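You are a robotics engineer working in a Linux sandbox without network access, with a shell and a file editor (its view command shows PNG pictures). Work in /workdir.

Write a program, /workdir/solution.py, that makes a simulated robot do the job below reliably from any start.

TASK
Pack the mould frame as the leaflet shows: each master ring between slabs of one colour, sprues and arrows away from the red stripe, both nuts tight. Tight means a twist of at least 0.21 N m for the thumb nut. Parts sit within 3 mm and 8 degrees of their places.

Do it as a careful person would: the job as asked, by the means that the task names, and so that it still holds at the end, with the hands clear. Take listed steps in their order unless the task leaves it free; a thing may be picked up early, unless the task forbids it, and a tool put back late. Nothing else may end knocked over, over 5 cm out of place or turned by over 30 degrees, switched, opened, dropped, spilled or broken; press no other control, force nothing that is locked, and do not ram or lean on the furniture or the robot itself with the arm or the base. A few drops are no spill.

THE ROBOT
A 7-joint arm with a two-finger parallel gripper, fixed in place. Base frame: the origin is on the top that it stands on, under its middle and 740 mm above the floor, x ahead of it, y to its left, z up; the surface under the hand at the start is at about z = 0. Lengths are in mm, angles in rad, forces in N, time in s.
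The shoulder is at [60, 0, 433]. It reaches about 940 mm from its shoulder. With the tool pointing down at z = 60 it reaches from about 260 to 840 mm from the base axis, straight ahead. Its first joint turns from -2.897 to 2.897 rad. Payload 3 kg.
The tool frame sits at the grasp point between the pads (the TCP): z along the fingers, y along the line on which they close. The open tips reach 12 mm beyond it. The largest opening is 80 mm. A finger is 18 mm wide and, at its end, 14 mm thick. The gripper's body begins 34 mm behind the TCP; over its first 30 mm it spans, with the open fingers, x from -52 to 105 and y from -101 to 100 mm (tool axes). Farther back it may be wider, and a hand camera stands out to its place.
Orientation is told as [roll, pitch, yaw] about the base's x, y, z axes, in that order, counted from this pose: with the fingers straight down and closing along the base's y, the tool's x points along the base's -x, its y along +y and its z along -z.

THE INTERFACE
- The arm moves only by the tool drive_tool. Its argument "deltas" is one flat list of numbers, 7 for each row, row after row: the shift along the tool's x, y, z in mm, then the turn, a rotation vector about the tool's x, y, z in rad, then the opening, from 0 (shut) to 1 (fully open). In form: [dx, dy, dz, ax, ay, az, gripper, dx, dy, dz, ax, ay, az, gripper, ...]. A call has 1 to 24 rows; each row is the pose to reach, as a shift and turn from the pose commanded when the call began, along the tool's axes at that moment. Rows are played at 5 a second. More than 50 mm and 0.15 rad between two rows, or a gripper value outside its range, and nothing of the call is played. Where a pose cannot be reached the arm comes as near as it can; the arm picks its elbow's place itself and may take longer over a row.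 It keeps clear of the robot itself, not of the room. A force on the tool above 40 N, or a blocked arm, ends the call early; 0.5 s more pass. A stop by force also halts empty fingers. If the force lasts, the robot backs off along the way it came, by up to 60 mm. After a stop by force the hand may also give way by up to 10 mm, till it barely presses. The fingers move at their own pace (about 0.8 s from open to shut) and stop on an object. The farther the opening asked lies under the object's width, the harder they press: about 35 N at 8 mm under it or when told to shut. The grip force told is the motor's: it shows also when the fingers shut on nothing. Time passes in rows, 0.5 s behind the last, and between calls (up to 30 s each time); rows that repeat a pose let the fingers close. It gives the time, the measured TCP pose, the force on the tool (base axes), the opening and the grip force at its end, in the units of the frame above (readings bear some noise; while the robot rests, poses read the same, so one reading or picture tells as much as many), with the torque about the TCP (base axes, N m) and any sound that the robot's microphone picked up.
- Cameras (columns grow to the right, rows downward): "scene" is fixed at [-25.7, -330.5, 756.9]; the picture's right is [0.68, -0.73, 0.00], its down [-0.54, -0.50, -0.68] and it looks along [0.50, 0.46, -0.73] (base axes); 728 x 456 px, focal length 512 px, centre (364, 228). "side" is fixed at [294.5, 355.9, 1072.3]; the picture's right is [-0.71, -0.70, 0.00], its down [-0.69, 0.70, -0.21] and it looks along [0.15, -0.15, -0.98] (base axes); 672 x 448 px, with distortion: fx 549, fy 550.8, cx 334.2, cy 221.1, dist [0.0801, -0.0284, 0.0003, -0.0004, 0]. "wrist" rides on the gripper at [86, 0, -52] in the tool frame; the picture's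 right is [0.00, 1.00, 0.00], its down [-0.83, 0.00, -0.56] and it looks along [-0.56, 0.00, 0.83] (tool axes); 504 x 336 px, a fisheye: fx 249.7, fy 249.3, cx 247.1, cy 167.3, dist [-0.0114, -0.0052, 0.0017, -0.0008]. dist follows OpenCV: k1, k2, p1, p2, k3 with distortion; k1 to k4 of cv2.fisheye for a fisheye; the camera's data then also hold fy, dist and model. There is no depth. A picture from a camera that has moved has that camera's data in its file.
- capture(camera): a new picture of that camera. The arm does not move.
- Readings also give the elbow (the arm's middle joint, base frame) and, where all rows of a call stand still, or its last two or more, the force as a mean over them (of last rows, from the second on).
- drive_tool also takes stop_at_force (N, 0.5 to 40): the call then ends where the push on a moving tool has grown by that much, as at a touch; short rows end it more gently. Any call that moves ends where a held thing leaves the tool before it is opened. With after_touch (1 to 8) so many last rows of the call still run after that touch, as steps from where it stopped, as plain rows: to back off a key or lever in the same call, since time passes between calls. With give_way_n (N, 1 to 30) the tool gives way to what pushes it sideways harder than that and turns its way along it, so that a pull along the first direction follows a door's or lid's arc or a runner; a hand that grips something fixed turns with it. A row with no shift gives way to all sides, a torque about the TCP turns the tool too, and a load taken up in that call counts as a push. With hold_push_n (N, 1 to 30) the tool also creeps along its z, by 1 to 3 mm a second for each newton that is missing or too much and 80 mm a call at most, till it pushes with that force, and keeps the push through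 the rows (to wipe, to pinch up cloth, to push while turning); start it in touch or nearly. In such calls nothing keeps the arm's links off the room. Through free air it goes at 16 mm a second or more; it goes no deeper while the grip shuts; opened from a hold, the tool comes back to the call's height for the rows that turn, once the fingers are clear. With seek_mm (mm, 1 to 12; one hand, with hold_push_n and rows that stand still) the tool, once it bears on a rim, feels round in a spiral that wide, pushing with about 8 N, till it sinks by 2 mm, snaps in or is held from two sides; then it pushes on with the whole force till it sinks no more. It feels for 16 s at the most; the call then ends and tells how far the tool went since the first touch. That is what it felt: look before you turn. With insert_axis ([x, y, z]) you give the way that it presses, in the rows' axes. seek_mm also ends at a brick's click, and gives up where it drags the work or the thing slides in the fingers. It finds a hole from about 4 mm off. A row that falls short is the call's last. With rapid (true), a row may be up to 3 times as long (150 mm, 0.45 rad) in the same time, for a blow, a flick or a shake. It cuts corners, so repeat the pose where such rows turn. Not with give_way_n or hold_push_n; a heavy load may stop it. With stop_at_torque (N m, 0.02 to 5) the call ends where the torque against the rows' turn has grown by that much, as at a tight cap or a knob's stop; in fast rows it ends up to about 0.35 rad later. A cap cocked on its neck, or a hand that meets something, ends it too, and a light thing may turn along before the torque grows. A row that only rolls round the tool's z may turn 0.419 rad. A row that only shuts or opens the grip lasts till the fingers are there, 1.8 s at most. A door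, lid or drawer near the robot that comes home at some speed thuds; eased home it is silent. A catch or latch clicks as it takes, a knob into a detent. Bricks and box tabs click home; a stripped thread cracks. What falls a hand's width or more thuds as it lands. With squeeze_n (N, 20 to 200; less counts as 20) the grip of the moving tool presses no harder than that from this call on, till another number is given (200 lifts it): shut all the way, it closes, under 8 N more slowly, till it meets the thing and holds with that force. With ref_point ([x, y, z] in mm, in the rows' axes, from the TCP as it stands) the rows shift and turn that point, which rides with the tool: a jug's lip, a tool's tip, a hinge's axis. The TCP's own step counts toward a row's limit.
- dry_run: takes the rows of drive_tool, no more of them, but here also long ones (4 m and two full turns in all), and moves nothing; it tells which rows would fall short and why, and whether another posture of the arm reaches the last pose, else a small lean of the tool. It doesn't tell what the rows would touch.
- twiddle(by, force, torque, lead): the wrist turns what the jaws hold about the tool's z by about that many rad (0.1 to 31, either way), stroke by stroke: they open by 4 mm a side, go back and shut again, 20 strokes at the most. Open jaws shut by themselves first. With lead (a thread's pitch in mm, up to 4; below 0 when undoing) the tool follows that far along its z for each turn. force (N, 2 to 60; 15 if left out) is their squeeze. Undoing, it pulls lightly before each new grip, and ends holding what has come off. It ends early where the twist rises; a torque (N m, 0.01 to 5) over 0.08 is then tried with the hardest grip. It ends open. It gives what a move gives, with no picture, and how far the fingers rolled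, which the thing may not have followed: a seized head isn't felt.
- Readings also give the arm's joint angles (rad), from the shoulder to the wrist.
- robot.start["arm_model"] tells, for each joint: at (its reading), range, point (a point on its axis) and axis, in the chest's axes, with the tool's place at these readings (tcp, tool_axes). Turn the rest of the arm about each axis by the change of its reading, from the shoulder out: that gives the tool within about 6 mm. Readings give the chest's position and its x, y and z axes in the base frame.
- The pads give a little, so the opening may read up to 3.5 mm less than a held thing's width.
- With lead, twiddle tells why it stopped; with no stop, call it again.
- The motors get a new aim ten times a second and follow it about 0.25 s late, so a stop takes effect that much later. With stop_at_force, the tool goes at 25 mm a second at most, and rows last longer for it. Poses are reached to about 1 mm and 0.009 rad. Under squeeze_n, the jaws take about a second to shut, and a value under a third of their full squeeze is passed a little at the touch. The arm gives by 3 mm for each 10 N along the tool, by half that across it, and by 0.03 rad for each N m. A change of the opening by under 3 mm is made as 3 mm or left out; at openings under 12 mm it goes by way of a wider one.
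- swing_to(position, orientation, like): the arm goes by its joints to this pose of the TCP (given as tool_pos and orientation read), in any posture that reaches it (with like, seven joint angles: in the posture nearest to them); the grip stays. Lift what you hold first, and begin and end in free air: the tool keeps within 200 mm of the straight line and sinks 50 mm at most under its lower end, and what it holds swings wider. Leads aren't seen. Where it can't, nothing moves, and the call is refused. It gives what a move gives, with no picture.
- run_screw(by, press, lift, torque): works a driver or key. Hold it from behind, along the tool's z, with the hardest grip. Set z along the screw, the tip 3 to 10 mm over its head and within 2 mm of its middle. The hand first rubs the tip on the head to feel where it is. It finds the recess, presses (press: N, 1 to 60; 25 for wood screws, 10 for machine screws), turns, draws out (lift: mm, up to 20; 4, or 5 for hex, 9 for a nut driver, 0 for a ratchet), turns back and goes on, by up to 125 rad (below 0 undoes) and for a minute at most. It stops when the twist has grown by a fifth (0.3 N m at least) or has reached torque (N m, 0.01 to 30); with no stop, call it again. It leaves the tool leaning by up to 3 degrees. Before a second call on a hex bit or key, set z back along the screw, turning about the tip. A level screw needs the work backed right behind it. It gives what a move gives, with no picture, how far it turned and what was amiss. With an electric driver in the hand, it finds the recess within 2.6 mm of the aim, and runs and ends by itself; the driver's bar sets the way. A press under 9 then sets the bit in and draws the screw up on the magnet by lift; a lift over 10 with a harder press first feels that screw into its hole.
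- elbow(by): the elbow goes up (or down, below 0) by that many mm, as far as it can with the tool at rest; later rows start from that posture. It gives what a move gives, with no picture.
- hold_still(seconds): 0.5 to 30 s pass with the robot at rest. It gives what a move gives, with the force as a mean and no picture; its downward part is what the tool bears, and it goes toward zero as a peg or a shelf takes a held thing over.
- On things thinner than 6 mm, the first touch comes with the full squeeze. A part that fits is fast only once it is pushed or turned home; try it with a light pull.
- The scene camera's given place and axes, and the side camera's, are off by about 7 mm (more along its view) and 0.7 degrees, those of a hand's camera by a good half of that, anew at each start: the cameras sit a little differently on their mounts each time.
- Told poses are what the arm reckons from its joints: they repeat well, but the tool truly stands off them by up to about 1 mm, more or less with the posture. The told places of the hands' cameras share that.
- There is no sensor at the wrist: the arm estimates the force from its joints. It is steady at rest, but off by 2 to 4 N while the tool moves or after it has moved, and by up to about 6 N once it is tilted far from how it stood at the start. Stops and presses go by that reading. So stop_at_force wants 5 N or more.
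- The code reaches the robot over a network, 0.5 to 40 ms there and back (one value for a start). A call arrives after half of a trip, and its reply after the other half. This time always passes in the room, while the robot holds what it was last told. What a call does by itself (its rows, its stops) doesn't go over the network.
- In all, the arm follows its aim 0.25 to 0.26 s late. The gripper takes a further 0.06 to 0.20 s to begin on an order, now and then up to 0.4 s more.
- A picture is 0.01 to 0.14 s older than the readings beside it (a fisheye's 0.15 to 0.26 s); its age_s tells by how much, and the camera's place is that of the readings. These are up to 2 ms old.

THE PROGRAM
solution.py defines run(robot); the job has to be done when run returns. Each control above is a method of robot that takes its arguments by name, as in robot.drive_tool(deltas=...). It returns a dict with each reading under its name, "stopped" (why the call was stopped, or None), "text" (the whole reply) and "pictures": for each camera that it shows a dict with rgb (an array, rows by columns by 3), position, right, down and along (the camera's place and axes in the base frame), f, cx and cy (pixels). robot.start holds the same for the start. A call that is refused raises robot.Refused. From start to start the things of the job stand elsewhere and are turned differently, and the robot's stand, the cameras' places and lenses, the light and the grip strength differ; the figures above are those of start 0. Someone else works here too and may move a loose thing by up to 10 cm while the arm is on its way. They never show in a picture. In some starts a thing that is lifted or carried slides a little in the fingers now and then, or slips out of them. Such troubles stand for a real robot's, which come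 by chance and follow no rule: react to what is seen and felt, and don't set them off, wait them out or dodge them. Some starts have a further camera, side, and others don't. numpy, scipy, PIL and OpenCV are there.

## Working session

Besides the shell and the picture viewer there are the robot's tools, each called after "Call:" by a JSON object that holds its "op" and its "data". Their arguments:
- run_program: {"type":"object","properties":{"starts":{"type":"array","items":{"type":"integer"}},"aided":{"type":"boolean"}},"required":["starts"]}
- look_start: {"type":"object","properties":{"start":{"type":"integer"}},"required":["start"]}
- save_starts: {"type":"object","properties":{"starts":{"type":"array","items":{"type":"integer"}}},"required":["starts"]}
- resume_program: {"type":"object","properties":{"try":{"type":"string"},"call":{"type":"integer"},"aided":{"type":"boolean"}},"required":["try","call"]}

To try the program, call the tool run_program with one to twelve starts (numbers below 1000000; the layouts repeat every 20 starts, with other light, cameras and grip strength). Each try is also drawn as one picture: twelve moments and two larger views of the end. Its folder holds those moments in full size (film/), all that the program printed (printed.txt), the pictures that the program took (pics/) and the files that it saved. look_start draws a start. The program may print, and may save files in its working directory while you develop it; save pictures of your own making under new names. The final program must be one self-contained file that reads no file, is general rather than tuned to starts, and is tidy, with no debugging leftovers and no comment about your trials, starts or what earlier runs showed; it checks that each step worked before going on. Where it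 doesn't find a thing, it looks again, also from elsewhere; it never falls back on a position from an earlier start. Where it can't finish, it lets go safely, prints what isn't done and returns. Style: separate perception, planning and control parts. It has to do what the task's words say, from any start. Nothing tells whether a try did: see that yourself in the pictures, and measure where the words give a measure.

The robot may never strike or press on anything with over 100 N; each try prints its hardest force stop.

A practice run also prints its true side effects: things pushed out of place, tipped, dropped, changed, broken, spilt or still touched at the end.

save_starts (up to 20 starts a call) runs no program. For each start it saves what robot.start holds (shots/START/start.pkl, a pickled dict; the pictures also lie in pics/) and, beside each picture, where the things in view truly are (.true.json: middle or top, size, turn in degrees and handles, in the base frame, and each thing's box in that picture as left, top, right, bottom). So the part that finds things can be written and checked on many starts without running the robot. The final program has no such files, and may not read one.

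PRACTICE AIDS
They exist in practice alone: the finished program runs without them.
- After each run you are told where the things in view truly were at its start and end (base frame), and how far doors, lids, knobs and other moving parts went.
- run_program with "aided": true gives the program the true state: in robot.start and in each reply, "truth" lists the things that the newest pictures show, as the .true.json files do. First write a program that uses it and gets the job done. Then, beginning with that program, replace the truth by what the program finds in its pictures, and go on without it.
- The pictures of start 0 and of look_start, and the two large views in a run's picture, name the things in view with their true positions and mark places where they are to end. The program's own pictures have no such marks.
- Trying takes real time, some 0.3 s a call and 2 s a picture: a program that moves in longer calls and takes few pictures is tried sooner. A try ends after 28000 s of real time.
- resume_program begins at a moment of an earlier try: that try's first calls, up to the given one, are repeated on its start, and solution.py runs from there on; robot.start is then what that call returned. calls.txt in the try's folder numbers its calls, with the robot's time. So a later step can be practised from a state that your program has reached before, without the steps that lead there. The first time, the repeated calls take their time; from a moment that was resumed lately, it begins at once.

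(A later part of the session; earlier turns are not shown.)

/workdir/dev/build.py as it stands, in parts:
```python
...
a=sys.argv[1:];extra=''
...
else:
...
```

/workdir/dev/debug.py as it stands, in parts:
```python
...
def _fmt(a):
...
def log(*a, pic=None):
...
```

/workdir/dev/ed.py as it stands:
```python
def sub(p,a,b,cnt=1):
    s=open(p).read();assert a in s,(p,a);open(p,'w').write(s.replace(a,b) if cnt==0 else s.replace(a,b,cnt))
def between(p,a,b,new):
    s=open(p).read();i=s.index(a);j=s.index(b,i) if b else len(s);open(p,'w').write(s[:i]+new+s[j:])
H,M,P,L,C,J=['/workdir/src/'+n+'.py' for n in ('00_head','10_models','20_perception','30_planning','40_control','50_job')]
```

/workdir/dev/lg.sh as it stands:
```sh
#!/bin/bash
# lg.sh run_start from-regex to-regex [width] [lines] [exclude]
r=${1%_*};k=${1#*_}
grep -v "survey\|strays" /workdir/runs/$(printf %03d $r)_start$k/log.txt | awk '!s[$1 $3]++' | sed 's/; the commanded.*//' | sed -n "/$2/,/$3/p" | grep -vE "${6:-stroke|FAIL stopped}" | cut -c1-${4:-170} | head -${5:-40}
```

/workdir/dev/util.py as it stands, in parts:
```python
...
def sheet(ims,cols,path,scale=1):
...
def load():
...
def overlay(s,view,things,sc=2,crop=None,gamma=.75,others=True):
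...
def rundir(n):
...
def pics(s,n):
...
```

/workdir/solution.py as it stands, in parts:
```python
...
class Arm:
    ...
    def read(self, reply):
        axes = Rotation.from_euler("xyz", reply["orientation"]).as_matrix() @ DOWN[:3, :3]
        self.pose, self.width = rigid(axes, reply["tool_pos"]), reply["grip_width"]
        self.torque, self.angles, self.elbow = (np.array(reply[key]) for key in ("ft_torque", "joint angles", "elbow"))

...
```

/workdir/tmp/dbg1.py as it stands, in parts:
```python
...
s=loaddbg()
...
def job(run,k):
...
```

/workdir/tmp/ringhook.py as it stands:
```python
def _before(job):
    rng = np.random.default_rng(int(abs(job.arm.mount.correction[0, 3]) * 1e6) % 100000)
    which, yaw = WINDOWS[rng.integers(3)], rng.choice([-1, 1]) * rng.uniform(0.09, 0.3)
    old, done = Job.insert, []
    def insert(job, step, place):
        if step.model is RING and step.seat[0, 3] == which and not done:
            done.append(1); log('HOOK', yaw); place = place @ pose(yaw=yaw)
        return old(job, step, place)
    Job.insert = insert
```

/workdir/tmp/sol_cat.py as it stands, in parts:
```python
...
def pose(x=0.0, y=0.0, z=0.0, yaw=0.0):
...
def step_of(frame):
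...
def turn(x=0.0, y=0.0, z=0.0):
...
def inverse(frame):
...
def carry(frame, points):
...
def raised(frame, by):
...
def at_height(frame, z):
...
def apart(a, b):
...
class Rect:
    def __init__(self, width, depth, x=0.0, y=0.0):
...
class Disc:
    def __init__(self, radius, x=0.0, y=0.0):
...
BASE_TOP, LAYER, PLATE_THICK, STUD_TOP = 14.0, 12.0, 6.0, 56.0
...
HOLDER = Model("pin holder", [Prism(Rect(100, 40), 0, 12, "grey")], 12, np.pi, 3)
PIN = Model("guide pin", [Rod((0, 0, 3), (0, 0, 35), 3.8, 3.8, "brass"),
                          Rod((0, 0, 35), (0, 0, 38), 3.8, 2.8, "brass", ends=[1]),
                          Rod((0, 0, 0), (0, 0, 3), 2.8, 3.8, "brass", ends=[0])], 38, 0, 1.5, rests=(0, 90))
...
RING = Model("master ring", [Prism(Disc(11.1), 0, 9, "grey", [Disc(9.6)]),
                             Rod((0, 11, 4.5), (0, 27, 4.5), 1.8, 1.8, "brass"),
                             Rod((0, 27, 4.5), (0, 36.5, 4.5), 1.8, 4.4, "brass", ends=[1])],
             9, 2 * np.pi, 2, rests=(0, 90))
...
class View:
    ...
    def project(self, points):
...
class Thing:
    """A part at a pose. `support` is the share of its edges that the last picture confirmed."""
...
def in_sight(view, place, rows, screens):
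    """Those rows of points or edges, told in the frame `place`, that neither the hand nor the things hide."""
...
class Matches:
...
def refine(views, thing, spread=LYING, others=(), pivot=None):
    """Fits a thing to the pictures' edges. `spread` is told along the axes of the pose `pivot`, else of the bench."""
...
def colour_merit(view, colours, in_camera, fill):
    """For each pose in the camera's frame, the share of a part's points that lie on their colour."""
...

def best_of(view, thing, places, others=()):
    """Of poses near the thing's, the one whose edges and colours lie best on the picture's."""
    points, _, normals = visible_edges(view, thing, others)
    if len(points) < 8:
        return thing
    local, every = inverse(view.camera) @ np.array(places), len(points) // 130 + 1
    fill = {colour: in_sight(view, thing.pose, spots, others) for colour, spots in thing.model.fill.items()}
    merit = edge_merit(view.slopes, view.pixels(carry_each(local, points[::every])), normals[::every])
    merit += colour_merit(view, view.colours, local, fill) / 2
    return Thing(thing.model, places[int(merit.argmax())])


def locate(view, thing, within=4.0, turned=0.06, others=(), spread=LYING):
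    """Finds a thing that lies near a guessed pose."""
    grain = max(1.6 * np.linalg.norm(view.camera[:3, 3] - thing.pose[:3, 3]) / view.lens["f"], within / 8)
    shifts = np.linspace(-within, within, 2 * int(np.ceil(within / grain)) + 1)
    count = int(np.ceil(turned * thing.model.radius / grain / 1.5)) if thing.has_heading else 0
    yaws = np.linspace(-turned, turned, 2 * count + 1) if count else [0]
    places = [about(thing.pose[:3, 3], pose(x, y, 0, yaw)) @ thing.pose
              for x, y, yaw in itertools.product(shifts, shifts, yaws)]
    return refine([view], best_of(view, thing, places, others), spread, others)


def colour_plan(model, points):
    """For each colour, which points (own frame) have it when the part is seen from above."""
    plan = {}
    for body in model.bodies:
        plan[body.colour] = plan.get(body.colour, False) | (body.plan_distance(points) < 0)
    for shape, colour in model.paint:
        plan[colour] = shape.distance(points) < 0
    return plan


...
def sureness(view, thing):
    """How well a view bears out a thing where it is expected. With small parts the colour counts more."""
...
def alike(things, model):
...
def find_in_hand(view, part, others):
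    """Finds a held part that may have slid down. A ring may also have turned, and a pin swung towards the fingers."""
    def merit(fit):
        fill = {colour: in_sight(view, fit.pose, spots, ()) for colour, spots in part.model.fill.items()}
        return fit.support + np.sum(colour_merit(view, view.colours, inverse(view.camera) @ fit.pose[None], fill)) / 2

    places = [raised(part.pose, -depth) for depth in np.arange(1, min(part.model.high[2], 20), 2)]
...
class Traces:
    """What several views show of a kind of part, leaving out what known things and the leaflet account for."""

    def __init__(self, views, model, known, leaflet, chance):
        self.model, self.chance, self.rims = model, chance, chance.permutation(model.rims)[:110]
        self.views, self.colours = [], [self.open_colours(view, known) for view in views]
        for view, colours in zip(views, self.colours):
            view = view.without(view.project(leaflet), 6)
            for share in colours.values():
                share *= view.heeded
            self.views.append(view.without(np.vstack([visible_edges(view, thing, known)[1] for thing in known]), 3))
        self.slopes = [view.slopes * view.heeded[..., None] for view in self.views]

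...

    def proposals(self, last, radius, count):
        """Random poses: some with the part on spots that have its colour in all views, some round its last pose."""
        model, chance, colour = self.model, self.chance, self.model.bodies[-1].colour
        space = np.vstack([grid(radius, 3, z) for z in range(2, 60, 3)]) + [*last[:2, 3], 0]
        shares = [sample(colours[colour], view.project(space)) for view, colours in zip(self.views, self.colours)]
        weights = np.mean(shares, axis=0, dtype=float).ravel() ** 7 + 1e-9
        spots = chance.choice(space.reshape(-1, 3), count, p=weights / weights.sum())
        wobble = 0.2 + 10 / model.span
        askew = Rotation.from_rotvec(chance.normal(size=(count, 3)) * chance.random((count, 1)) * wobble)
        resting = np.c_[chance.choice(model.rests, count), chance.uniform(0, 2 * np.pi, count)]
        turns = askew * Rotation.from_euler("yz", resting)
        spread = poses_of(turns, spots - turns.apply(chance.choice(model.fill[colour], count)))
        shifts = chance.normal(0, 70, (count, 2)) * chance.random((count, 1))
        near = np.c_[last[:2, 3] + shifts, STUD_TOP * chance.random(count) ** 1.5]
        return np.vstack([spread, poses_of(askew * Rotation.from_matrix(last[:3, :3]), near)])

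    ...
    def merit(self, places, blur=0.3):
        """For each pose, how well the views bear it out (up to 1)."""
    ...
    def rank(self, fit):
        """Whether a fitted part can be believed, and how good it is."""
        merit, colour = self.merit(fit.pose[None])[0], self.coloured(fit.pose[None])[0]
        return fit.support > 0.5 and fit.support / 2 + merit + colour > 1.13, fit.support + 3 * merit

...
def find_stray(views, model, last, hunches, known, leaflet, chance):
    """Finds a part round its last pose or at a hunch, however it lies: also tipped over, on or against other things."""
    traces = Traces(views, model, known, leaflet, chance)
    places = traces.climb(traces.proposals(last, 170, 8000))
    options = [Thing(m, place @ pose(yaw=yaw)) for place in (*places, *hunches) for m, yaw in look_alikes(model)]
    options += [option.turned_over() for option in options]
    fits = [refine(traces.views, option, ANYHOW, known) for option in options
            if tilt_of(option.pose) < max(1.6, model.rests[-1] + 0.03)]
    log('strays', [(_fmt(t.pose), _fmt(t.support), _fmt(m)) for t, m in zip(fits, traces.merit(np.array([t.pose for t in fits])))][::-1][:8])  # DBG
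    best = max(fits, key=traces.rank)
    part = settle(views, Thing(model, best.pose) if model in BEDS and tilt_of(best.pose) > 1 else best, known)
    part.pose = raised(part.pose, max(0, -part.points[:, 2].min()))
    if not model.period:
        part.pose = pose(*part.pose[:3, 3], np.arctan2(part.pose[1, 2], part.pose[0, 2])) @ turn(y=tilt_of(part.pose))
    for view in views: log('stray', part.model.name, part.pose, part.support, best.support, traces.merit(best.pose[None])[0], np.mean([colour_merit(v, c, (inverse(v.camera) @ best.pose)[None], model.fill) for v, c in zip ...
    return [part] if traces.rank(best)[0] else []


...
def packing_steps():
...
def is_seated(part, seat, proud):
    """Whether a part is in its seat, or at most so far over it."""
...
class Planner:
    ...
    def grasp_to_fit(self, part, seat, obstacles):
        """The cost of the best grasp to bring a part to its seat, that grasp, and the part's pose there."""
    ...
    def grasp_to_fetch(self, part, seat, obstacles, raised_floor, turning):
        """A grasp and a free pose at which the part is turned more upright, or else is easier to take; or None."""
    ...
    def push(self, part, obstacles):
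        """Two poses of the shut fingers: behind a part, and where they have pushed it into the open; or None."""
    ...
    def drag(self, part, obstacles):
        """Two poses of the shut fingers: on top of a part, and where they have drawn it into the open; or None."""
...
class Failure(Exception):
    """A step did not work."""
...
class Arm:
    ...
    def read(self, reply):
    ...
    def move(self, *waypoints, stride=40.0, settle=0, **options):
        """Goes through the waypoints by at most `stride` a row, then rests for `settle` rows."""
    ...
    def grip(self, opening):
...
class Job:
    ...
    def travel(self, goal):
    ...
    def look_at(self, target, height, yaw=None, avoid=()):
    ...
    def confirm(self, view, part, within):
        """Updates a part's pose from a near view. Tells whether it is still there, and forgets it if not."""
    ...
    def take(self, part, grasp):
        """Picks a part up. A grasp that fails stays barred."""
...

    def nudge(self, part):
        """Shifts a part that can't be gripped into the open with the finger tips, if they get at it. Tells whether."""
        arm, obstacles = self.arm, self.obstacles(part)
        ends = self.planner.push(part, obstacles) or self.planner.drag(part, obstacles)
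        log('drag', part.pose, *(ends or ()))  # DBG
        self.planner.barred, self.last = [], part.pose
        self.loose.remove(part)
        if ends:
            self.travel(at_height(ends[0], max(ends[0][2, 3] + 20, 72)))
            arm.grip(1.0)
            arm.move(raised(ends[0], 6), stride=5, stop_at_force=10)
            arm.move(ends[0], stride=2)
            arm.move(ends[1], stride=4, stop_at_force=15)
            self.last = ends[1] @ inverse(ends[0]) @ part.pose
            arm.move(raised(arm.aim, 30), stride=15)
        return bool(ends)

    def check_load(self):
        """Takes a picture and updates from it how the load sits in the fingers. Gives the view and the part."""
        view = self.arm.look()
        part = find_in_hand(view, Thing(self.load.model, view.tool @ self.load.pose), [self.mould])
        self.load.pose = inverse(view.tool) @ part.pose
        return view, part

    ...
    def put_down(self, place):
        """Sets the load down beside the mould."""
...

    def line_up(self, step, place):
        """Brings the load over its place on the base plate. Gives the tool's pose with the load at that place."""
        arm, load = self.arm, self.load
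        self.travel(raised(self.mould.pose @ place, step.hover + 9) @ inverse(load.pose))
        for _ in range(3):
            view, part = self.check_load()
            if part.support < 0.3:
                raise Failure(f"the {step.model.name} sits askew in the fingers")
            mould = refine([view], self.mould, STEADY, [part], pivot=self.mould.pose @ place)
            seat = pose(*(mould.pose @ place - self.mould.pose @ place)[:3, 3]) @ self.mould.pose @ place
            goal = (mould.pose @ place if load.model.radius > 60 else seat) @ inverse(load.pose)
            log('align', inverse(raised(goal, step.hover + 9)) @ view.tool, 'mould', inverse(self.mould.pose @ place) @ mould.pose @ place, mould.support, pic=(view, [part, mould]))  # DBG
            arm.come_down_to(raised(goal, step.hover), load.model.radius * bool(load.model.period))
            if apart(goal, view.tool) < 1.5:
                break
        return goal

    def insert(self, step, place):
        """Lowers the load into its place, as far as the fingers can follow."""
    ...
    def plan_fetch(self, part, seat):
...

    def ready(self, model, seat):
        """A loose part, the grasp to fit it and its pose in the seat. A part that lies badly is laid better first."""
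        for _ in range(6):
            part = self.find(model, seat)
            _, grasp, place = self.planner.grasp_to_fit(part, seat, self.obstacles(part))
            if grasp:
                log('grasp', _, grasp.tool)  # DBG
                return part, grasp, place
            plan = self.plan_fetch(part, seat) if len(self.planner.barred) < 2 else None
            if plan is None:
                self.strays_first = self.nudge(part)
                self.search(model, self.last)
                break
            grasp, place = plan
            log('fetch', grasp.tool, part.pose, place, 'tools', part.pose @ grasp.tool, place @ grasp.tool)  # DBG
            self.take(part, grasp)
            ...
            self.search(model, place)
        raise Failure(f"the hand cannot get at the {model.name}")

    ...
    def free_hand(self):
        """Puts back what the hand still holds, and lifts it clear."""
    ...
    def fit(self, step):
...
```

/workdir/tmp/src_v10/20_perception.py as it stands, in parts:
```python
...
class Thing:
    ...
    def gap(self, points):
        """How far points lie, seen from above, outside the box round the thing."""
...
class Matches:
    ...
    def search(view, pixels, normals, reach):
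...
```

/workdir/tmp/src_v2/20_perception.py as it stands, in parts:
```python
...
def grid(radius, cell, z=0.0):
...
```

```bash
cd /workdir && cat > tmp/e2.py <<'E'
import sys;sys.path.insert(0,'dev')
from ed import *
sub(P,'''    """Finds a thing that lies near a guessed pose."""''','''    """Finds a thing that lies near a guessed pose. A ring takes several fits, as one edge of its rim is like the other."""''')
sub(P,'''    """Finds a thing that lies near a guessed pose. A ring takes several fits, as one edge of its rim is like the other."""''','''    """Finds a thing near a guessed pose. A ring takes several fits, as the two edges of its thin rim look alike."""''')
sub(P,'''    return refine([view], best_of(view, thing, places, others), spread, others)
''','''    fits = [refine([view], best_of(view, thing, places, others), spread, others)]
    for yaw in np.radians(range(0, 360, 60)) if thing.model is RING else ():
        aside = pose(1.5 * np.cos(yaw), 1.5 * np.sin(yaw))
        fits.append(refine([view], Thing(RING, aside @ fits[0].pose), spread, others))
    return max(fits, key=lambda fit: fit.support)
''')
sub(P,'''    def __init__(self, views, model, known, leaflet, chance):
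        self.model, self.chance, self.rims = model, chance, chance.permutation(model.rims)[:110]''','''    def __init__(self, views, model, last, known, leaflet, chance):
        self.model, self.last, self.chance, self.rims = model, last, chance, chance.permutation(model.rims)[:110]''')
sub(P,'def proposals(self, last, radius, count):','def proposals(self, radius, count):')
sub(P,'model, chance, colour = self.model, self.chance, self.model.bodies[-1].colour','model, last, chance, colour = self.model, self.last, self.chance, self.model.bodies[-1].colour')
sub(P,'''        """Whether a fitted part can be believed, and how good it is."""''','''        """Whether a fitted part can be believed, and how good it is. A ring where it was let go needs less proof."""''')
sub(P,'''        return fit.support > 0.5 and fit.support / 2 + merit + colour > 1.13, fit.support + 3 * merit''','''        least = 0.98 if self.model is RING and apart(fit.pose, self.last) < 6 else 1.13
        return fit.support > 0.5 and fit.support / 2 + merit + colour > least, fit.support + 3 * merit''')
sub(P,'Traces(views, model, known, leaflet, chance)','Traces(views, model, last, known, leaflet, chance)')
sub(P,'traces.proposals(last, 170, 8000)','traces.proposals(170, 8000)')
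E
python3 tmp/e2.py; python3 tmp/t2.py | tail -13 | cut -c1-200
cat > tmp/t3.py <<'E'
from dbg1 import *
# ring 'placed' pictures and the empty seats (from the bed's 'placed' picture)
for run in ['60_3083','59_3083','60_3097','59_2004','59_3081','59_3019','60_28','60_101','60_2006','59_88','59_3016','60_118','60_1210','60_33','60_2003','60_106']:
    g=pics(s,run);row=[];log=open(rundir(run)+'/log.txt').read().split('\n');step=None
    for l in log:
        if '== step' in l: step=int(l.split()[4])
        if ' placed ' in l and step in (3,4,5,6,7,8):
            v,ts,_=g(int(l.split('#')[1]));mould=ts[1];S=s.packing_steps()
            if step<6: mould.model.things.append(s.Thing(S[step].model,S[step].seat))
            w=s.Thing(s.RING,mould.pose@S[step+3*(step<6)].seat)
            p=s.locate(v,w,0,0.35,[mould],(1,1,.3,.005,.005,.05))
            row.append(('E%.2f'%s.sureness(v,p)) if step<6 else '%.2f(%.1f,%.0f was %s)%s'%(s.sureness(v,p),s.apart(p.pose,w.pose),1e3*s.step_of(s.inverse(w.pose)@p.pose)[5],l.split(']')[0].split()[-1],'' if s.is_seated(p,w.pose,2) else 'X'))
    print(run,' '.join(row))
E
python3 tmp/t3.py
```

```text
60_3083 80/80/80/80/79 83/83/84/84/84 83/83/84/84/84 76/76/84/83/78 82/84/85/82/84 83/85/85/84/83 77/77/77/77/76 76/78/78/79/77 81/81/83/81/83 75/75/75/75/75 68/68/68/68/67 74/74/74/74/73 72/72/74/72/
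59_3083 77/77/77/77/76 78/80/81/81/80 80/81/81/83/82 76/76/76/76/75 79/82/85/84/84
60_3097 72/72/73/73/73 84/84/84/84/82 81/81/81/81/81
60_2004 
59_2004 87/88/88/88/87 83/83/83/83/84 85/85/85/85/85
59_3081 85/85/85/85/84 84/84/84/84/83 85/86/85/85/85
59_3019 77/77/77/78/78 86/88/88/88/86 58/58/59/59/57
60_28 78/78/78/78/79 82/83/82/83/82 77/77/77/77/77 84/86/86/84/84 82/82/82/82/81 83/83/83/83/83 79/79/79/79/80 78/78/78/78/78 79/79/79/79/80 83/83/83/83/83
60_101 75/77/77/77/69 82/82/83/82/81 79/79/79/79/77 70/70/70/71/70
60_2006 77/77/77/80/77 85/86/85/85/83 79/81/81/80/81
59_88 84/84/84/84/84 86/86/86/86/86 95/95/95/95/95
59_3016 67/67/67/67/67 84/84/84/84/84 79/79/79/79/80
[0.79 0.79 0.8  0.79 0.79] [0.58 0.58 0.59 0.59 0.57] 0.1945786476135254Traceback (most recent call last):
  File "/workdir/tmp/t3.py", line 6, in <module>
    if '== step' in l: step=int(l.split()[4])
                            ~~~^^^^^^^^^^^^^^
ValueError: invalid literal for int() with base 10: "step',"
```

```bash
cd /workdir && sed -i "s/if '== step' in l:/if 's == step' in l:/" tmp/t3.py && python3 tmp/t3.py
```

```text
60_3083 E0.32 E0.30 E0.33 0.83(1.0,235 was 234)X
59_3083 E0.32 E0.35 E0.32 1.09(0.4,-8 was -6) 0.88(0.8,-195 was -18)X 1.09(0.8,34 was 30)
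60_3097 E0.30 E0.31 E0.32 1.06(0.2,3 was 3) 1.09(0.3,35 was 35) 0.85(1.5,155 was 155)X 1.07(0.5,24 was 24)
59_2004 E0.39 E0.39 E0.33 1.18(0.4,21 was 22) 1.02(0.7,167 was 0)X 1.11(0.3,-53 was -14)
59_3081 E0.34 E0.32 E0.34 1.23(0.7,5 was 8) 1.11(0.4,-76 was -75) 1.19(0.8,43 was 29)
59_3019 E0.33 E0.37 E0.37 1.10(0.5,-4 was -4) 1.08(0.4,32 was 31) 1.20(0.2,21 was 24)
60_28 E0.36 E0.36 E0.37 0.89(0.9,-192 was -229)X 1.19(0.2,-6 was 1) 0.94(0.6,7 was 7) 1.19(0.6,-17 was -17)
60_101 E0.33 E0.33 E0.34 1.19(0.4,-6 was -3) 0.87(1.1,-190 was -190)X 1.07(0.5,20 was 23) 1.07(0.2,-64 was 19)
60_2006 E0.35 E0.40 E0.36 1.11(0.9,20 was 28) 1.09(0.5,-25 was 44) 1.12(0.8,18 was -39)
59_88 E0.39 E0.37 E0.36 1.22(0.4,-2 was -2) 0.96(0.3,1 was 1) 1.17(0.3,6 was -23)
59_3016 E0.37 E0.36 E0.37 1.04(0.5,-5 was -5) 1.06(0.5,33 was 33) 1.08(0.7,-90 was -55)
60_118 E0.34 E0.37 E0.41 1.18(0.2,6 was 6) 1.11(0.4,26 was 26) 0.97(0.4,173 was 179)X 1.17(0.7,32 was 24)
60_1210 E0.38 E0.35 E0.38 0.99(0.2,-184 was -184)X 1.20(0.2,2 was 2) 1.05(0.6,-47 was -47) 1.24(0.3,37 was 37)
60_33 E0.38 E0.36 1.11(0.4,-8 was -8) 0.91(1.6,175 was 163)X 1.09(0.3,43 was 42) 1.19(0.2,28 was 22)
60_2003 E0.33 E0.32 E0.35 1.20(0.4,-12 was -7) 0.91(0.6,-66 was -95) 1.13(0.3,27 was -32)
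60_106 E0.33 E0.36 E0.40 1.24(0.2,-21 was -20) 1.12(0.3,15 was 15) 1.15(0.5,6 was 4)
```

```bash
cd /workdir && cat > tmp/t4.py <<'E'
from dbg1 import *
ims=[]
for run,n in [('60_101',3),('59_3016',2),('59_3081',1),('60_2006',1),('60_2003',1)]:
    g=pics(s,run);row=[];log=open(rundir(run)+'/log.txt').read().split('\n');step=None
    for l in log:
        if 's == step' in l: step=int(l.split()[4])
        if ' placed ' in l and step in (6,7,8): row.append((step,l))
    step,l=row[n]
    v,ts,_=g(int(l.split('#')[1]));mould=ts[1];S=s.packing_steps()
    w=s.Thing(s.RING,mould.pose@S[step].seat)
    p=s.locate(v,w,0,0.35,[mould],(1,1,.3,.005,.005,.05))
    c=v.project(p.middle)
    ims+=[np.vstack([overlay(s,v,t,3,(*c,110,100)) for t in ([],[p],[ts[0]])])]
sheet(ims,5,'tmp/a.png')
E
python3 tmp/t4.py
```

```text
(no output)
```

View /workdir/tmp/a.png

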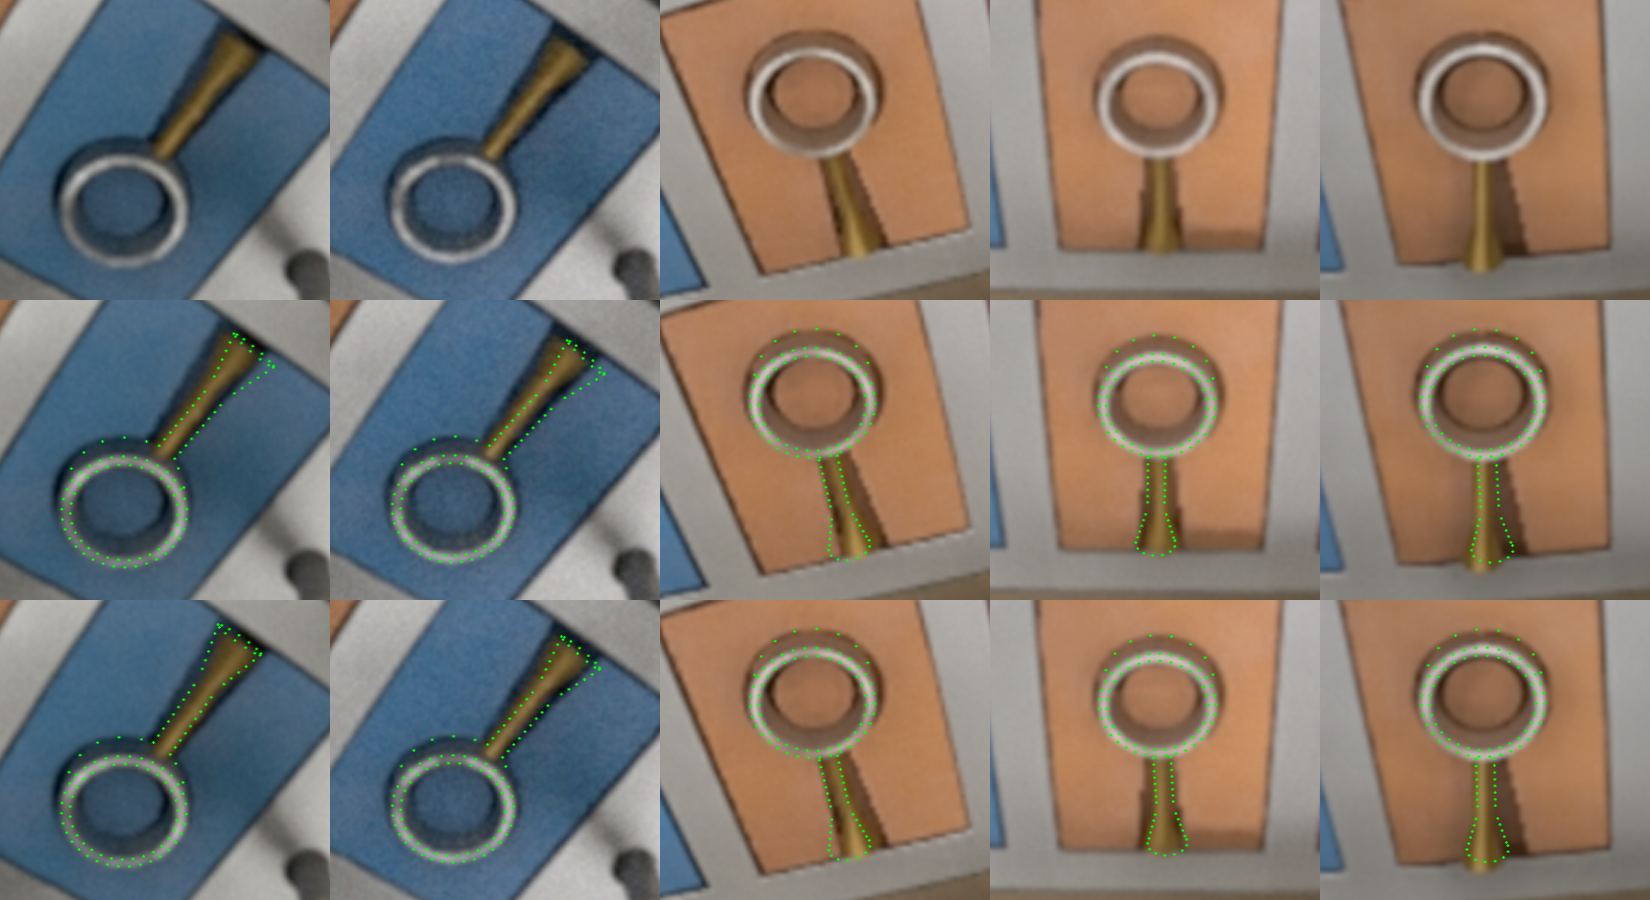

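```bash
cd /workdir && cat > tmp/e3.py <<'E'
import sys;sys.path.insert(0,'dev')
from ed import *
sub(P,'''    def merit(fit):
        fill = {colour: in_sight(view, fit.pose, spots, ()) for colour, spots in part.model.fill.items()}
        return fit.support + np.sum(colour_merit(view, view.colours, inverse(view.camera) @ fit.pose[None], fill)) / 2
''','''    def merit(fit):
        return fit.support + colour_share(view, fit) / 2
''')
sub(P,'''def best_of(''','''def colour_share(view, thing):
    fill = {colour: in_sight(view, thing.pose, spots, ()) for colour, spots in thing.model.fill.items()}
    return np.sum(colour_merit(view, view.colours, inverse(view.camera) @ thing.pose[None], fill))


def best_of(''')
between(P,'    fits = [refine([view], best_of(view, thing, places, others), spread, others)]','\n\ndef colour_plan','''    first = refine([view], best_of(view, thing, places, others), spread, others)
    if thing.model is not RING:
        return first
    shifts = [pose(1.5 * np.cos(yaw), 1.5 * np.sin(yaw)) for yaw in np.radians(range(0, 360, 60))]
    fits = [first] + [refine([view], Thing(RING, shift @ first.pose), spread, others) for shift in shifts]
    return max(fits, key=lambda fit: fit.support + colour_share(view, fit))
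''')
E
python3 tmp/e3.py; python3 tmp/t2.py | tail -1; python3 tmp/t3.py | sed 's/E0\.[0-9]* //g'
```

```text
[0.79 0.79 0.8  0.79 0.79] [0.58 0.58 0.59 0.59 0.57] 0.1841585636138916
60_3083 0.80(0.6,234 was 234)X
59_3083 1.09(0.4,-8 was -6) 0.86(0.3,-187 was -18)X 1.09(0.8,33 was 30)
60_3097 1.06(0.2,3 was 3) 1.09(0.3,35 was 35) 0.85(1.5,155 was 155)X 1.07(0.5,24 was 24)
59_2004 1.18(0.4,21 was 22) 1.02(0.7,167 was 0)X 1.07(0.3,-13 was -14)
59_3081 1.23(0.7,5 was 8) 1.11(0.4,-76 was -75) 1.19(0.8,36 was 29)
59_3019 1.10(0.5,-4 was -4) 1.08(0.3,32 was 31) 1.20(0.2,21 was 24)
60_28 0.84(0.6,-229 was -229)X 1.19(0.1,-9 was 1) 0.94(0.6,7 was 7) 1.19(0.5,-18 was -17)
60_101 1.19(0.4,-6 was -3) 0.86(1.1,-193 was -190)X 1.07(0.5,20 was 23) 1.06(0.2,19 was 19)
60_2006 1.11(0.9,20 was 28) 1.09(0.5,-25 was 44) 1.12(0.8,18 was -39)
59_88 1.22(0.4,-2 was -2) 0.96(0.3,1 was 1) 1.17(0.3,6 was -23)
59_3016 1.04(0.5,-5 was -5) 1.06(0.4,34 was 33) 1.04(0.7,-55 was -55)
60_118 1.17(0.3,-0 was 6) 1.11(0.3,25 was 26) 0.97(0.4,173 was 179)X 1.17(0.7,32 was 24)
60_1210 0.99(0.2,-184 was -184)X 1.20(0.2,2 was 2) 1.05(0.6,-47 was -47) 1.24(0.3,37 was 37)
60_33 1.11(0.4,-8 was -8) 0.91(1.6,175 was 163)X 1.09(0.3,42 was 42) 1.19(0.2,28 was 22)
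60_2003 1.20(0.4,-7 was -7) 0.87(0.6,-151 was -95)X 1.13(0.3,27 was -32)
60_106 1.24(0.2,-21 was -20) 1.12(0.3,15 was 15) 1.15(0.5,6 was 4)
```

```bash
cd /workdir && cat > tmp/e4.py <<'E'
import sys;sys.path.insert(0,'dev')
from ed import *
sub(J,'''    def ready(self, model, seat):''','''    def shift(self, part, grasp, place):
        log('fetch', grasp.tool, part.pose, place, 'tools', part.pose @ grasp.tool, place @ grasp.tool)  # DBG
        self.take(part, grasp)
        self.put_down(place)
        self.loose += [Thing(part.model, place)] * bool(part.is_level)
        self.search(part.model, place)

    def make_room(self, part):
        """Sets aside the nearest neighbour of a part that is hemmed in."""
        room = grid(part.model.span / 2 + 25, 8, 1.05).reshape(-1, 3) + part.middle * [1, 1, 0]
        for other in sorted(self.loose, key=lambda other: other.gap(part.points).min()):
            if other is not part and other.model is not HOLDER and other.lies_flat and other.gap(part.points).min() < 25:
                obstacles = np.vstack([self.obstacles(other), room])
                plan = self.planner.grasp_to_fetch(other, raised(self.mould.pose, STUD_TOP), obstacles, None, False)
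                if plan and self.confirm(self.look_at(other.middle, 90), other, 40):
                    self.shift(other, *plan)
                    return

    def ready(self, model, seat):''')
E
python3 tmp/e4.py; cat > tmp/t5.py <<'E'
from dbg1 import *
import time
def P(x,y,z,yaw,tilt): return s.pose(x,y,z,np.radians(yaw))@s.turn(y=np.radians(tilt))
j=job('60_2004',1)
j.loose=[t for t in j.loose if t.model is not s.PIN];part=s.Thing(s.PIN,P(624.7,127.4,3.6,-124.7,90));j.loose.append(part)
for r in (25,15,8):
  room = s.grid(part.model.span / 2 + r, 8, 1.05).reshape(-1, 3) + part.middle * [1, 1, 0]
  for other in sorted(j.loose, key=lambda other: other.gap(part.points).min())[1:2]:
    t0=time.time()
    plan=j.planner.grasp_to_fetch(other,s.raised(j.mould.pose,s.STUD_TOP),np.vstack([j.obstacles(other),room]),None,False)
    print(r,other.model.name,other.gap(part.points).min(),s._fmt(s.inverse(j.mould.pose)@other.pose),plan and s._fmt(s.inverse(j.mould.pose)@plan[1]),time.time()-t0)
for t in j.loose: print(t.model.name,s._fmt(s.inverse(j.mould.pose)@t.pose))
print(s.carry(s.inverse(j.mould.pose),np.c_[j.planner.area,0*j.planner.area[:,0]]).round())
for run,k,n in (('60_28',6,76),('60_3083',6,91)):
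    j=job(run,k);t=pics(s,run)(n)[1][0];seat=j.mould.pose@s.packing_steps()[k].seat
    print(s._fmt(t.pose),t.is_level,j.planner.grasp_to_fit(t,seat,j.obstacles())[0]);pl=j.plan_fetch(t,seat);print(pl and (s._fmt(pl[0].tool),s._fmt(pl[1])))
E
python3 tmp/t5.py; sed -n '/^class Thing/,/^def in_sight/p' src/20_perception.py
```

```text
25 press plate 12.00185717713822 [15.5 126.5 -0.0|yaw -175.9 tilt 0.0] [-252.3 -63.8 -0.0|yaw -175.9 tilt 0.0] 1.1516296863555908
15 press plate 12.00185717713822 [15.5 126.5 -0.0|yaw -175.9 tilt 0.0] [-252.3 -63.8 -0.0|yaw -175.9 tilt 0.0] 1.1273152828216553
8 press plate 12.00185717713822 [15.5 126.5 -0.0|yaw -175.9 tilt 0.0] [-252.3 -63.8 -0.0|yaw -175.9 tilt 0.0] 1.1535015106201172
press plate [15.5 126.5 -0.0|yaw -175.9 tilt 0.0]
window frame [283.8 52.2 -0.0|yaw 177.3 tilt 0.0]
window frame [283.7 -134.1 -0.0|yaw -174.0 tilt 0.0]
pin holder [-245.6 136.6 -0.0|yaw -172.3 tilt 0.0]
pink cover [-259.01 39.44 -0.01|0 0 -137]
orange cover [-340.1 33.1 -0.0|yaw -28.8 tilt 0.0]
blue cover [-185.67 45.21 -0.01|0 0 39]
pink bed [-91.13 -169.96 -0.01|0 0 243]
orange bed [-204.80 -163.21 -0.01|0 0 245]
blue bed [-321.9 -162.3 -0.0|yaw -33.7 tilt 0.0]
master ring [-33.7 -118.9 -0.0|yaw -83.9 tilt 0.0]
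master ring [-31.1 -165.6 -0.0|yaw -100.4 tilt 0.0]
master ring [104.6 -124.8 -0.0|yaw -67.8 tilt 0.0]
thumb nut [301.5 132.8 -0.0|yaw 134.9 tilt 0.0]
thumb nut [190.9 162.0 -0.0|yaw 134.9 tilt 0.0]
guide pin [-71.8 57.8 3.6|yaw 10.2 tilt 90.0]
[[-246.  137.   -0.]
 [-341.   33.   -0.]
 [-322. -162.   -0.]
 [ 417. -253.   -0.]
 [ 417. -253.   -0.]
 [ 301.  133.   -0.]
 [ 191.  162.   -0.]]
[235.6 517.7 21.8|yaw -103.6 tilt 6.3] False inf
('[0.0 0.0 19.2|yaw -118.6 tilt 175.0]', '[127.0 535.8 0.0|yaw -103.6 tilt 0.0]')
[518.0 -235.8 21.3|yaw -165.5 tilt 7.2] False inf
('[0.0 0.0 19.9|yaw 104.3 tilt 170.0]', '[517.7 -127.2 0.0|yaw -165.4 tilt 0.0]')
class Thing:
    """A part at a pose. `support` is the share of its edges that the last picture confirmed."""

    def __init__(self, model, place, support=0.0):
        self.model, self.pose, self.support = model, place, support

    @property
    def points(self):
        return carry(self.pose, self.model.points)

    @property
    def middle(self):
        return carry(self.pose, (self.model.low + self.model.high) / 2)

    @property
    def is_level(self):
        return tilt_of(self.pose) < 0.02

    @property
    def lies_flat(self):
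        return self.is_level and self.pose[2, 3] < 1 and self.model is not PIN

    @property
    def has_heading(self):
        return self.model.period > 0 or np.sin(tilt_of(self.pose)) > 0.1

    def grounded(self):
        """The thing raised or lowered till it touches the bench."""
        foot = self.pose[2, 3] if self.is_level else self.points[:, 2].min()
        return Thing(self.model, raised(self.pose, -foot))

    def tipped(self, tilt):
        """The thing tipped about its middle, on or back the way it leans, to this tilt."""
        axis = unit(np.cross((0, 0, 1), self.pose[:3, 2]))
        return Thing(self.model, about(self.middle, turn(*axis * (tilt - tilt_of(self.pose)))) @ self.pose)

    def resting(self):
        """The thing on the bench, at the nearest tilt at which it can lie."""
        return self.tipped(self.model.nearest_rest(tilt_of(self.pose))).grounded()

    def turned_over(self):
        return Thing(self.model, self.pose @ pose(z=self.model.low[2] + self.model.high[2]) @ turn(y=np.pi))

    def plan_distance(self, points):
        return self.model.plan_distance(carry(inverse(self.pose), points))

    def gap(self, points):
        """How far points lie, seen from above, outside the box round the thing."""
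        back = pose(yaw=-yaw_of(self.pose))
        corners = carry(back @ self.pose, list(itertools.product(*zip(self.model.low, self.model.high))))[:, :2]
        return box_distance(carry(back, points)[..., :2], corners.min(axis=0), corners.max(axis=0))


def in_sight(view, place, rows, screens):
```

```bash
cd /workdir && cat > tmp/e5.py <<'E'
import sys;sys.path.insert(0,'dev')
from ed import *
between(J,'    def shift(self, part','    def ready(','')
between(J,'    def nudge(self, part)','    def check_load(','')
sub(J,'''    def line_up(self, step, place):''','''    def shift(self, part, grasp, place):
        """Takes a loose part to another place beside the mould."""
        log('fetch', grasp.tool, part.pose, place, 'tools', part.pose @ grasp.tool, place @ grasp.tool)  # DBG
        self.take(part, grasp)
        self.put_down(place)
        self.loose += [Thing(part.model, place)] * bool(part.is_level)
        self.search(part.model, place)

    def nudge(self, part, start, end):
        """Slides a part along with the finger tips."""
        arm = self.arm
        self.travel(at_height(start, max(start[2, 3] + 20, 72)))
        arm.grip(1.0)
        arm.move(raised(start, 6), stride=5, stop_at_force=10)
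        arm.move(start, stride=2)
        arm.move(end, stride=4, stop_at_force=15)
        self.last = end @ inverse(start) @ part.pose
        arm.move(raised(arm.aim, 30), stride=15)

    def make_room(self, part):
        """Sets aside a neighbour that hems a part in. Tells whether there is one that can be moved."""
        room = grid(part.model.span / 2 + 25, 8, 1.05).reshape(-1, 3) + part.middle * [1, 1, 0]
        gaps = {other: other.gap(part.points).min() for other in self.loose if other is not part and other.lies_flat}
        for other in sorted((other for other in gaps if gaps[other] < 25 and other.model is not HOLDER), key=gaps.get):
            obstacles = np.vstack([self.obstacles(other), room])
            plan = self.planner.grasp_to_fetch(other, raised(self.mould.pose, STUD_TOP), obstacles, None, False)
            if plan and self.confirm(self.look_at(other.middle, 90), other, 40):
                try:
                    self.shift(other, *plan)
                except Failure:
                    self.free_hand()
                    self.search(other.model, self.last)
                return True
        return False

    def dislodge(self, part):
        """Gets a part that can't be gripped into the open, and looks at it anew. Tells whether anything was moved."""
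        obstacles, self.planner.barred = self.obstacles(part), []
        ends = self.planner.push(part, obstacles) or self.planner.drag(part, obstacles)
        log('drag', part.pose, *(ends or ()))  # DBG
        if not ends and self.make_room(part):
            return True
        self.last = part.pose
        self.loose.remove(part)
        if ends:
            self.nudge(part, *ends)
        self.search(part.model, self.last)
        return bool(ends)

    def line_up(self, step, place):''')
between(J,'''            if plan is None:
                self.strays_first = self.nudge''','        raise Failure(f"the hand cannot get at','''            if plan is None:
                self.strays_first = self.dislodge(part)
                break
            self.shift(part, *plan)
''')
E
python3 tmp/e5.py; cat > tmp/h1.py <<'E'
def _before(job):
    job.loose = [t for t in job.loose if t.model is not PIN]; job.arm.aim = job.arm.pose; job.arm.opening = 80.0
E
python3 dev/build.py 1 15 60_2004 tmp/h1.py; sed -n '100,103p' runs/060_start2004/calls.txt | cut -c1-120
```

```text
resume 060_start2004 call 64
100 181.4 s drive_tool
101 181.4 s capture
102 186.9 s capture
103 187.9 s drive_tool
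```

```bash
cd /workdir && python3 dev/build.py 1 2 60_2004 tmp/h1.py
```

```text
resume 060_start2004 call 64
```

Call:
{"op": "resume_program", "data": {"try": "060_start2004", "call": 103, "aided": true}}

```text
start 2004: the program crashed; ended at 188 s after 0 calls; force stops 0; side effects: none; picture: runs/061_start2004/film.png
truly, at the start (base frame, mm): guide pin middle [820.0, 219.0, 23.0], turned 53.0 degrees; guide pin middle [784.0, 172.0, 23.0], turned 53.0 degrees; window frame middle [236.0, 11.0, 6.0], turned -129.0 degrees; window frame middle [369.0, -121.0, 6.0], turned -138.0 degrees; pink rubber bed middle [476.0, 302.0, 6.0], turned -121.0 degrees; pink rubber cover middle [744.0, 273.0, 6.0], turned -143.0 degrees; master ring middle [428.0, 250.0, 5.0], turned 127.0 degrees; orange rubber bed middle [562.0, 378.0, 6.0], turned -121.0 degrees; orange rubber cover middle [797.0, 336.0, 6.0], turned -164.0 degrees; master ring middle [463.0, 215.0, 5.0], turned 140.0 degrees; blue rubber bed middle [645.0, 460.0, 6.0], turned -169.0 degrees; blue rubber cover middle [696.0, 217.0, 6.0], turned -133.0 degrees; master ring middle [365.0, 121.0, 5.0], turned 158.0 degrees; press plate middle [612.0, 17.0, 14.0], turned -131.0 degrees; thumb nut middle [514.0, -132.0, 8.0], turned 58.0 degrees; thumb nut middle [415.0, -190.0, 8.0], turned 58.0 degrees
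truly, at the end (base frame, mm): guide pin middle [614.0, 112.0, 4.0], turned -35.0 degrees; guide pin middle [581.0, 206.0, 24.0], turned 70.0 degrees; window frame middle [236.0, 11.0, 6.0], turned -129.0 degrees; window frame middle [369.0, -121.0, 6.0], turned -138.0 degrees; pink rubber bed middle [476.0, 302.0, 6.0], turned -121.0 degrees; pink rubber cover middle [744.0, 273.0, 6.0], turned -143.0 degrees; master ring middle [428.0, 250.0, 5.0], turned 127.0 degrees; orange rubber bed middle [562.0, 378.0, 6.0], turned -121.0 degrees; orange rubber cover middle [797.0, 336.0, 6.0], turned -164.0 degrees; master ring middle [463.0, 215.0, 5.0], turned 140.0 degrees; blue rubber bed middle [645.0, 460.0, 6.0], turned -169.0 degrees; blue rubber cover middle [696.0, 217.0, 6.0], turned -133.0 degrees; master ring middle [365.0, 121.0, 5.0], turned 158.0 degrees; press plate middle [612.0, 17.0, 14.0], turned -131.0 degrees; thumb nut middle [514.0, -132.0, 8.0], turned 58.0 degrees; thumb nut middle [415.0, -190.0, 8.0], turned 58.0 degrees
Traceback (most recent call last):
  File "solution.py", line 2196, in run
    spy = _Spy(robot); job = Job(spy); states = {}; t0 = _tm.time()
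                             ~~~^^^^^
  File "solution.py", line 1599, in __init__
    self.arm = Arm(robot, self.planner)
               ~~~^^^^^^^^^^^^^^^^^^^^^
  File "solution.py", line 1435, in __init__
    self.first_view = self.view_of(robot.start["pictures"]["wrist"])
                                   ~~~~~~~~~~~~~~~~~~~~~~~^^^^^^^^^
KeyError: 'wrist'
```

Call:
{"op": "resume_program", "data": {"try": "060_start2004", "call": 102, "aided": true}}

```text
start 2004: the program ran to its end; ended at 472 s after 198 calls; force stops 0; side effects: none; picture: runs/062_start2004/film.png
truly, at the start (base frame, mm): guide pin middle [820.0, 219.0, 23.0], turned 53.0 degrees; guide pin middle [784.0, 172.0, 23.0], turned 53.0 degrees; window frame middle [236.0, 11.0, 6.0], turned -129.0 degrees; window frame middle [369.0, -121.0, 6.0], turned -138.0 degrees; pink rubber bed middle [476.0, 302.0, 6.0], turned -121.0 degrees; pink rubber cover middle [744.0, 273.0, 6.0], turned -143.0 degrees; master ring middle [428.0, 250.0, 5.0], turned 127.0 degrees; orange rubber bed middle [562.0, 378.0, 6.0], turned -121.0 degrees; orange rubber cover middle [797.0, 336.0, 6.0], turned -164.0 degrees; master ring middle [463.0, 215.0, 5.0], turned 140.0 degrees; blue rubber bed middle [645.0, 460.0, 6.0], turned -169.0 degrees; blue rubber cover middle [696.0, 217.0, 6.0], turned -133.0 degrees; master ring middle [365.0, 121.0, 5.0], turned 158.0 degrees; press plate middle [612.0, 17.0, 14.0], turned -131.0 degrees; thumb nut middle [514.0, -132.0, 8.0], turned 58.0 degrees; thumb nut middle [415.0, -190.0, 8.0], turned 58.0 degrees
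truly, at the end (base frame, mm): guide pin middle [486.0, 30.0, 24.0], turned -62.0 degrees; guide pin middle [581.0, 206.0, 24.0], turned 70.0 degrees; window frame middle [236.0, 11.0, 6.0], turned -129.0 degrees; window frame middle [533.0, 117.0, 20.0], turned -135.0 degrees; pink rubber bed middle [476.0, 302.0, 6.0], turned -121.0 degrees; pink rubber cover middle [744.0, 273.0, 6.0], turned -143.0 degrees; master ring middle [428.0, 250.0, 5.0], turned 127.0 degrees; orange rubber bed middle [562.0, 378.0, 6.0], turned -121.0 degrees; orange rubber cover middle [797.0, 336.0, 6.0], turned -164.0 degrees; master ring middle [463.0, 215.0, 5.0], turned 140.0 degrees; blue rubber bed middle [645.0, 460.0, 6.0], turned -169.0 degrees; blue rubber cover middle [696.0, 217.0, 6.0], turned -133.0 degrees; master ring middle [365.0, 121.0, 5.0], turned 158.0 degrees; press plate middle [666.0, 342.0, 14.0], turned -131.0 degrees; thumb nut middle [514.0, -132.0, 8.0], turned 58.0 degrees; thumb nut middle [415.0, -190.0, 8.0], turned 58.0 degrees
guide pin: the hand cannot get at the guide pin
window frame: the window frame is gone from its place
```

```bash
cd /workdir; dev/lg.sh 62_2004 "step 1" "DONE" 170 60 "survey|inhand|mould \[.*\] 0.[0-9]* 0.[0-9]*$|caught|align"
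```

```text
64 0s == step 1 guide pin real 0
73 198s stray guide pin [626.7 128.3 3.5|yaw -125.0 tilt 90.0] 0.68 0.61 0.53 0.71 #0
76 205s confirm guide pin [-0.00 0.19 1.25|-8 -0 -0] 0.48 0.77 #6
76 205s drag [626.1 127.2 3.5|yaw -124.5 tilt 90.0]
80 219s confirm press plate [('press plate', '[-0.85 -0.42 0.00|0 0 1]', '0.66', '0.98')] #7
80 219s fetch [0.0 0.0 21.0|yaw -90.0 tilt 180.0] [611.9 16.6 0.0|yaw 49.1 tilt 0.0] [666.1 341.6 0.0|yaw 49.1 tilt 0.0] tools [611.9 16.6 21.0|yaw -40.9 tilt 180.0] [666
84 228s confirm press plate [0.35 -0.04 0.00|0 0 2] 0.85 0.96 #8
87 232s shut 59.80 [0.14 -0.40 0.62|-3 -1 -2] 0.78 #9
100 249s FAIL the hand cannot get at the guide pin
101 249s recover 67.90 [665.8 341.5 51.7|yaw -41.2 tilt 179.8] #10
106 255s confirm guide pin [-0.00 -1.61 0.67|1 0 0] 0.96 0.59 #11
106 255s fetch [-9.0 9.7 19.0|yaw 90.0 tilt 90.0] [624.4 127.5 3.5|yaw -124.6 tilt 90.0] [642.4 91.5 3.8|yaw -124.6 tilt 90.0] tools [621.6 106.4 12.5|yaw 145.4 tilt 180.
110 266s confirm guide pin [0.00 1.44 -0.19|-0 0 -0] 0.52 0.86 #12
113 270s shut 36.80 [-0.79 0.18 0.02|0 0 -3] 0.48 #13
135 295s stray guide pin [621.1 60.0 3.5|yaw 55.5 tilt 90.0] 0.81 0.83 0.75 0.96 #14
138 301s confirm guide pin [-0.00 0.06 -0.61|-1 0 0] 0.92 0.85 #20
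138 301s fetch [-11.9 -0.0 7.6|yaw -0.0 tilt 60.0] [620.7 59.6 3.5|yaw 55.5 tilt 90.0] [523.5 57.2 52.0|yaw 55.5 tilt 180.0] tools [625.1 65.9 15.4|yaw 55.5 tilt 150.0] [
141 308s confirm guide pin [0.00 -0.40 0.52|-2 0 0] 0.90 0.67 #21
144 312s shut 6.30 [-0.35 -0.19 -0.11|1 -2 0] 0.55 #22
166 342s stray guide pin [523.2 57.6 14.0|yaw -52.9 tilt 0.0] 0.88 0.86 0.66 0.79 #23
169 350s confirm guide pin [-0.13 0.15 -0.00|0 0 0] 0.79 0.85 #29
169 350s grasp 1.94 [0.0 0.0 30.0|yaw -0.0 tilt 180.0]
172 353s confirm guide pin [-0.08 -0.11 -0.00|0 0 0] 0.87 0.87 #30
175 357s shut 7.00 [-0.02 0.05 -0.44|2 1 -4] 0.84 #31
191 375s sunk -0.27 (1.00 -1.60 1.00)
197 381s placed [-0.05 -0.29 -0.04|1 -2 -0] 0.78 0.82 #33
200 384s placed [0.05 -0.27 -0.02|2 0 -0] 0.79 0.83 #34
200 384s == step 2 window frame real 214
203 388s confirm window frame [('window frame', '[-0.99 0.56 0.00|0 0 4]', '0.90', '0.99')] #35
203 388s grasp 1.56 [0.0 0.0 14.0|yaw -90.0 tilt 180.0]
206 392s confirm window frame [0.04 -4.75 0.00|0 0 3] 0.25 0.16 #36
206 392s FAIL the window frame is gone from its place
207 392s recover 79.80 [368.4 -120.5 38.8|yaw -47.6 tilt 179.8] #37
218 409s stray window frame [338.3 -54.8 0.0|yaw -137.6 tilt 0.0] 0.98 0.99 0.71 0.82 #38
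221 426s confirm window frame [('window frame', '[-0.2 -0.3 -0.0|yaw -179.9 tilt 0.0]', '0.99', '0.99')] #44
221 426s grasp 1.82 [0.0 0.0 14.0|yaw -90.0 tilt 180.0]
224 430s confirm window frame [0.11 0.02 0.00|0 0 -0] 0.86 0.99 #45
227 434s shut 70.00 [0.09 -0.06 0.16|-7 -4 -5] 0.94 #46
256 466s sunk 0.10 (-0.30 -2.50 -0.30)
262 472s placed [0.23 0.21 -0.13|6 0 0] 0.95 0.59 #48
262 472s DONE
```

```bash
cd /workdir && python3 - <<'E'
import pickle
p=pickle.load(open('shots/3083/start.pkl','rb'))['tool_pos'];print(p)
s=open('tmp/ringhook.py').read().replace("def _before(job):\n","def _before(job):\n    if np.linalg.norm(np.subtract(job.robot.start['tool_pos'], %r)) > 1: return\n"%(list(map(float,p)),))
open('tmp/h2.py','w').write(s)
E
python3 dev/build.py tmp/h2.py; tail -12 solution.py
```

```text
[534.4, 52.8, 239.8]
def _before(job): pass
_FIRST,_LAST,_RESUME=0,99,None
def _before(job):
    if np.linalg.norm(np.subtract(job.robot.start['tool_pos'], [534.4, 52.8, 239.8])) > 1: return
    rng = np.random.default_rng(int(abs(job.arm.mount.correction[0, 3]) * 1e6) % 100000)
    which, yaw = WINDOWS[rng.integers(3)], rng.choice([-1, 1]) * rng.uniform(0.09, 0.3)
    old, done = Job.insert, []
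    def insert(job, step, place):
        if step.model is RING and step.seat[0, 3] == which and not done:
            done.append(1); log('HOOK', yaw); place = place @ pose(yaw=yaw)
        return old(job, step, place)
    Job.insert = insert
```

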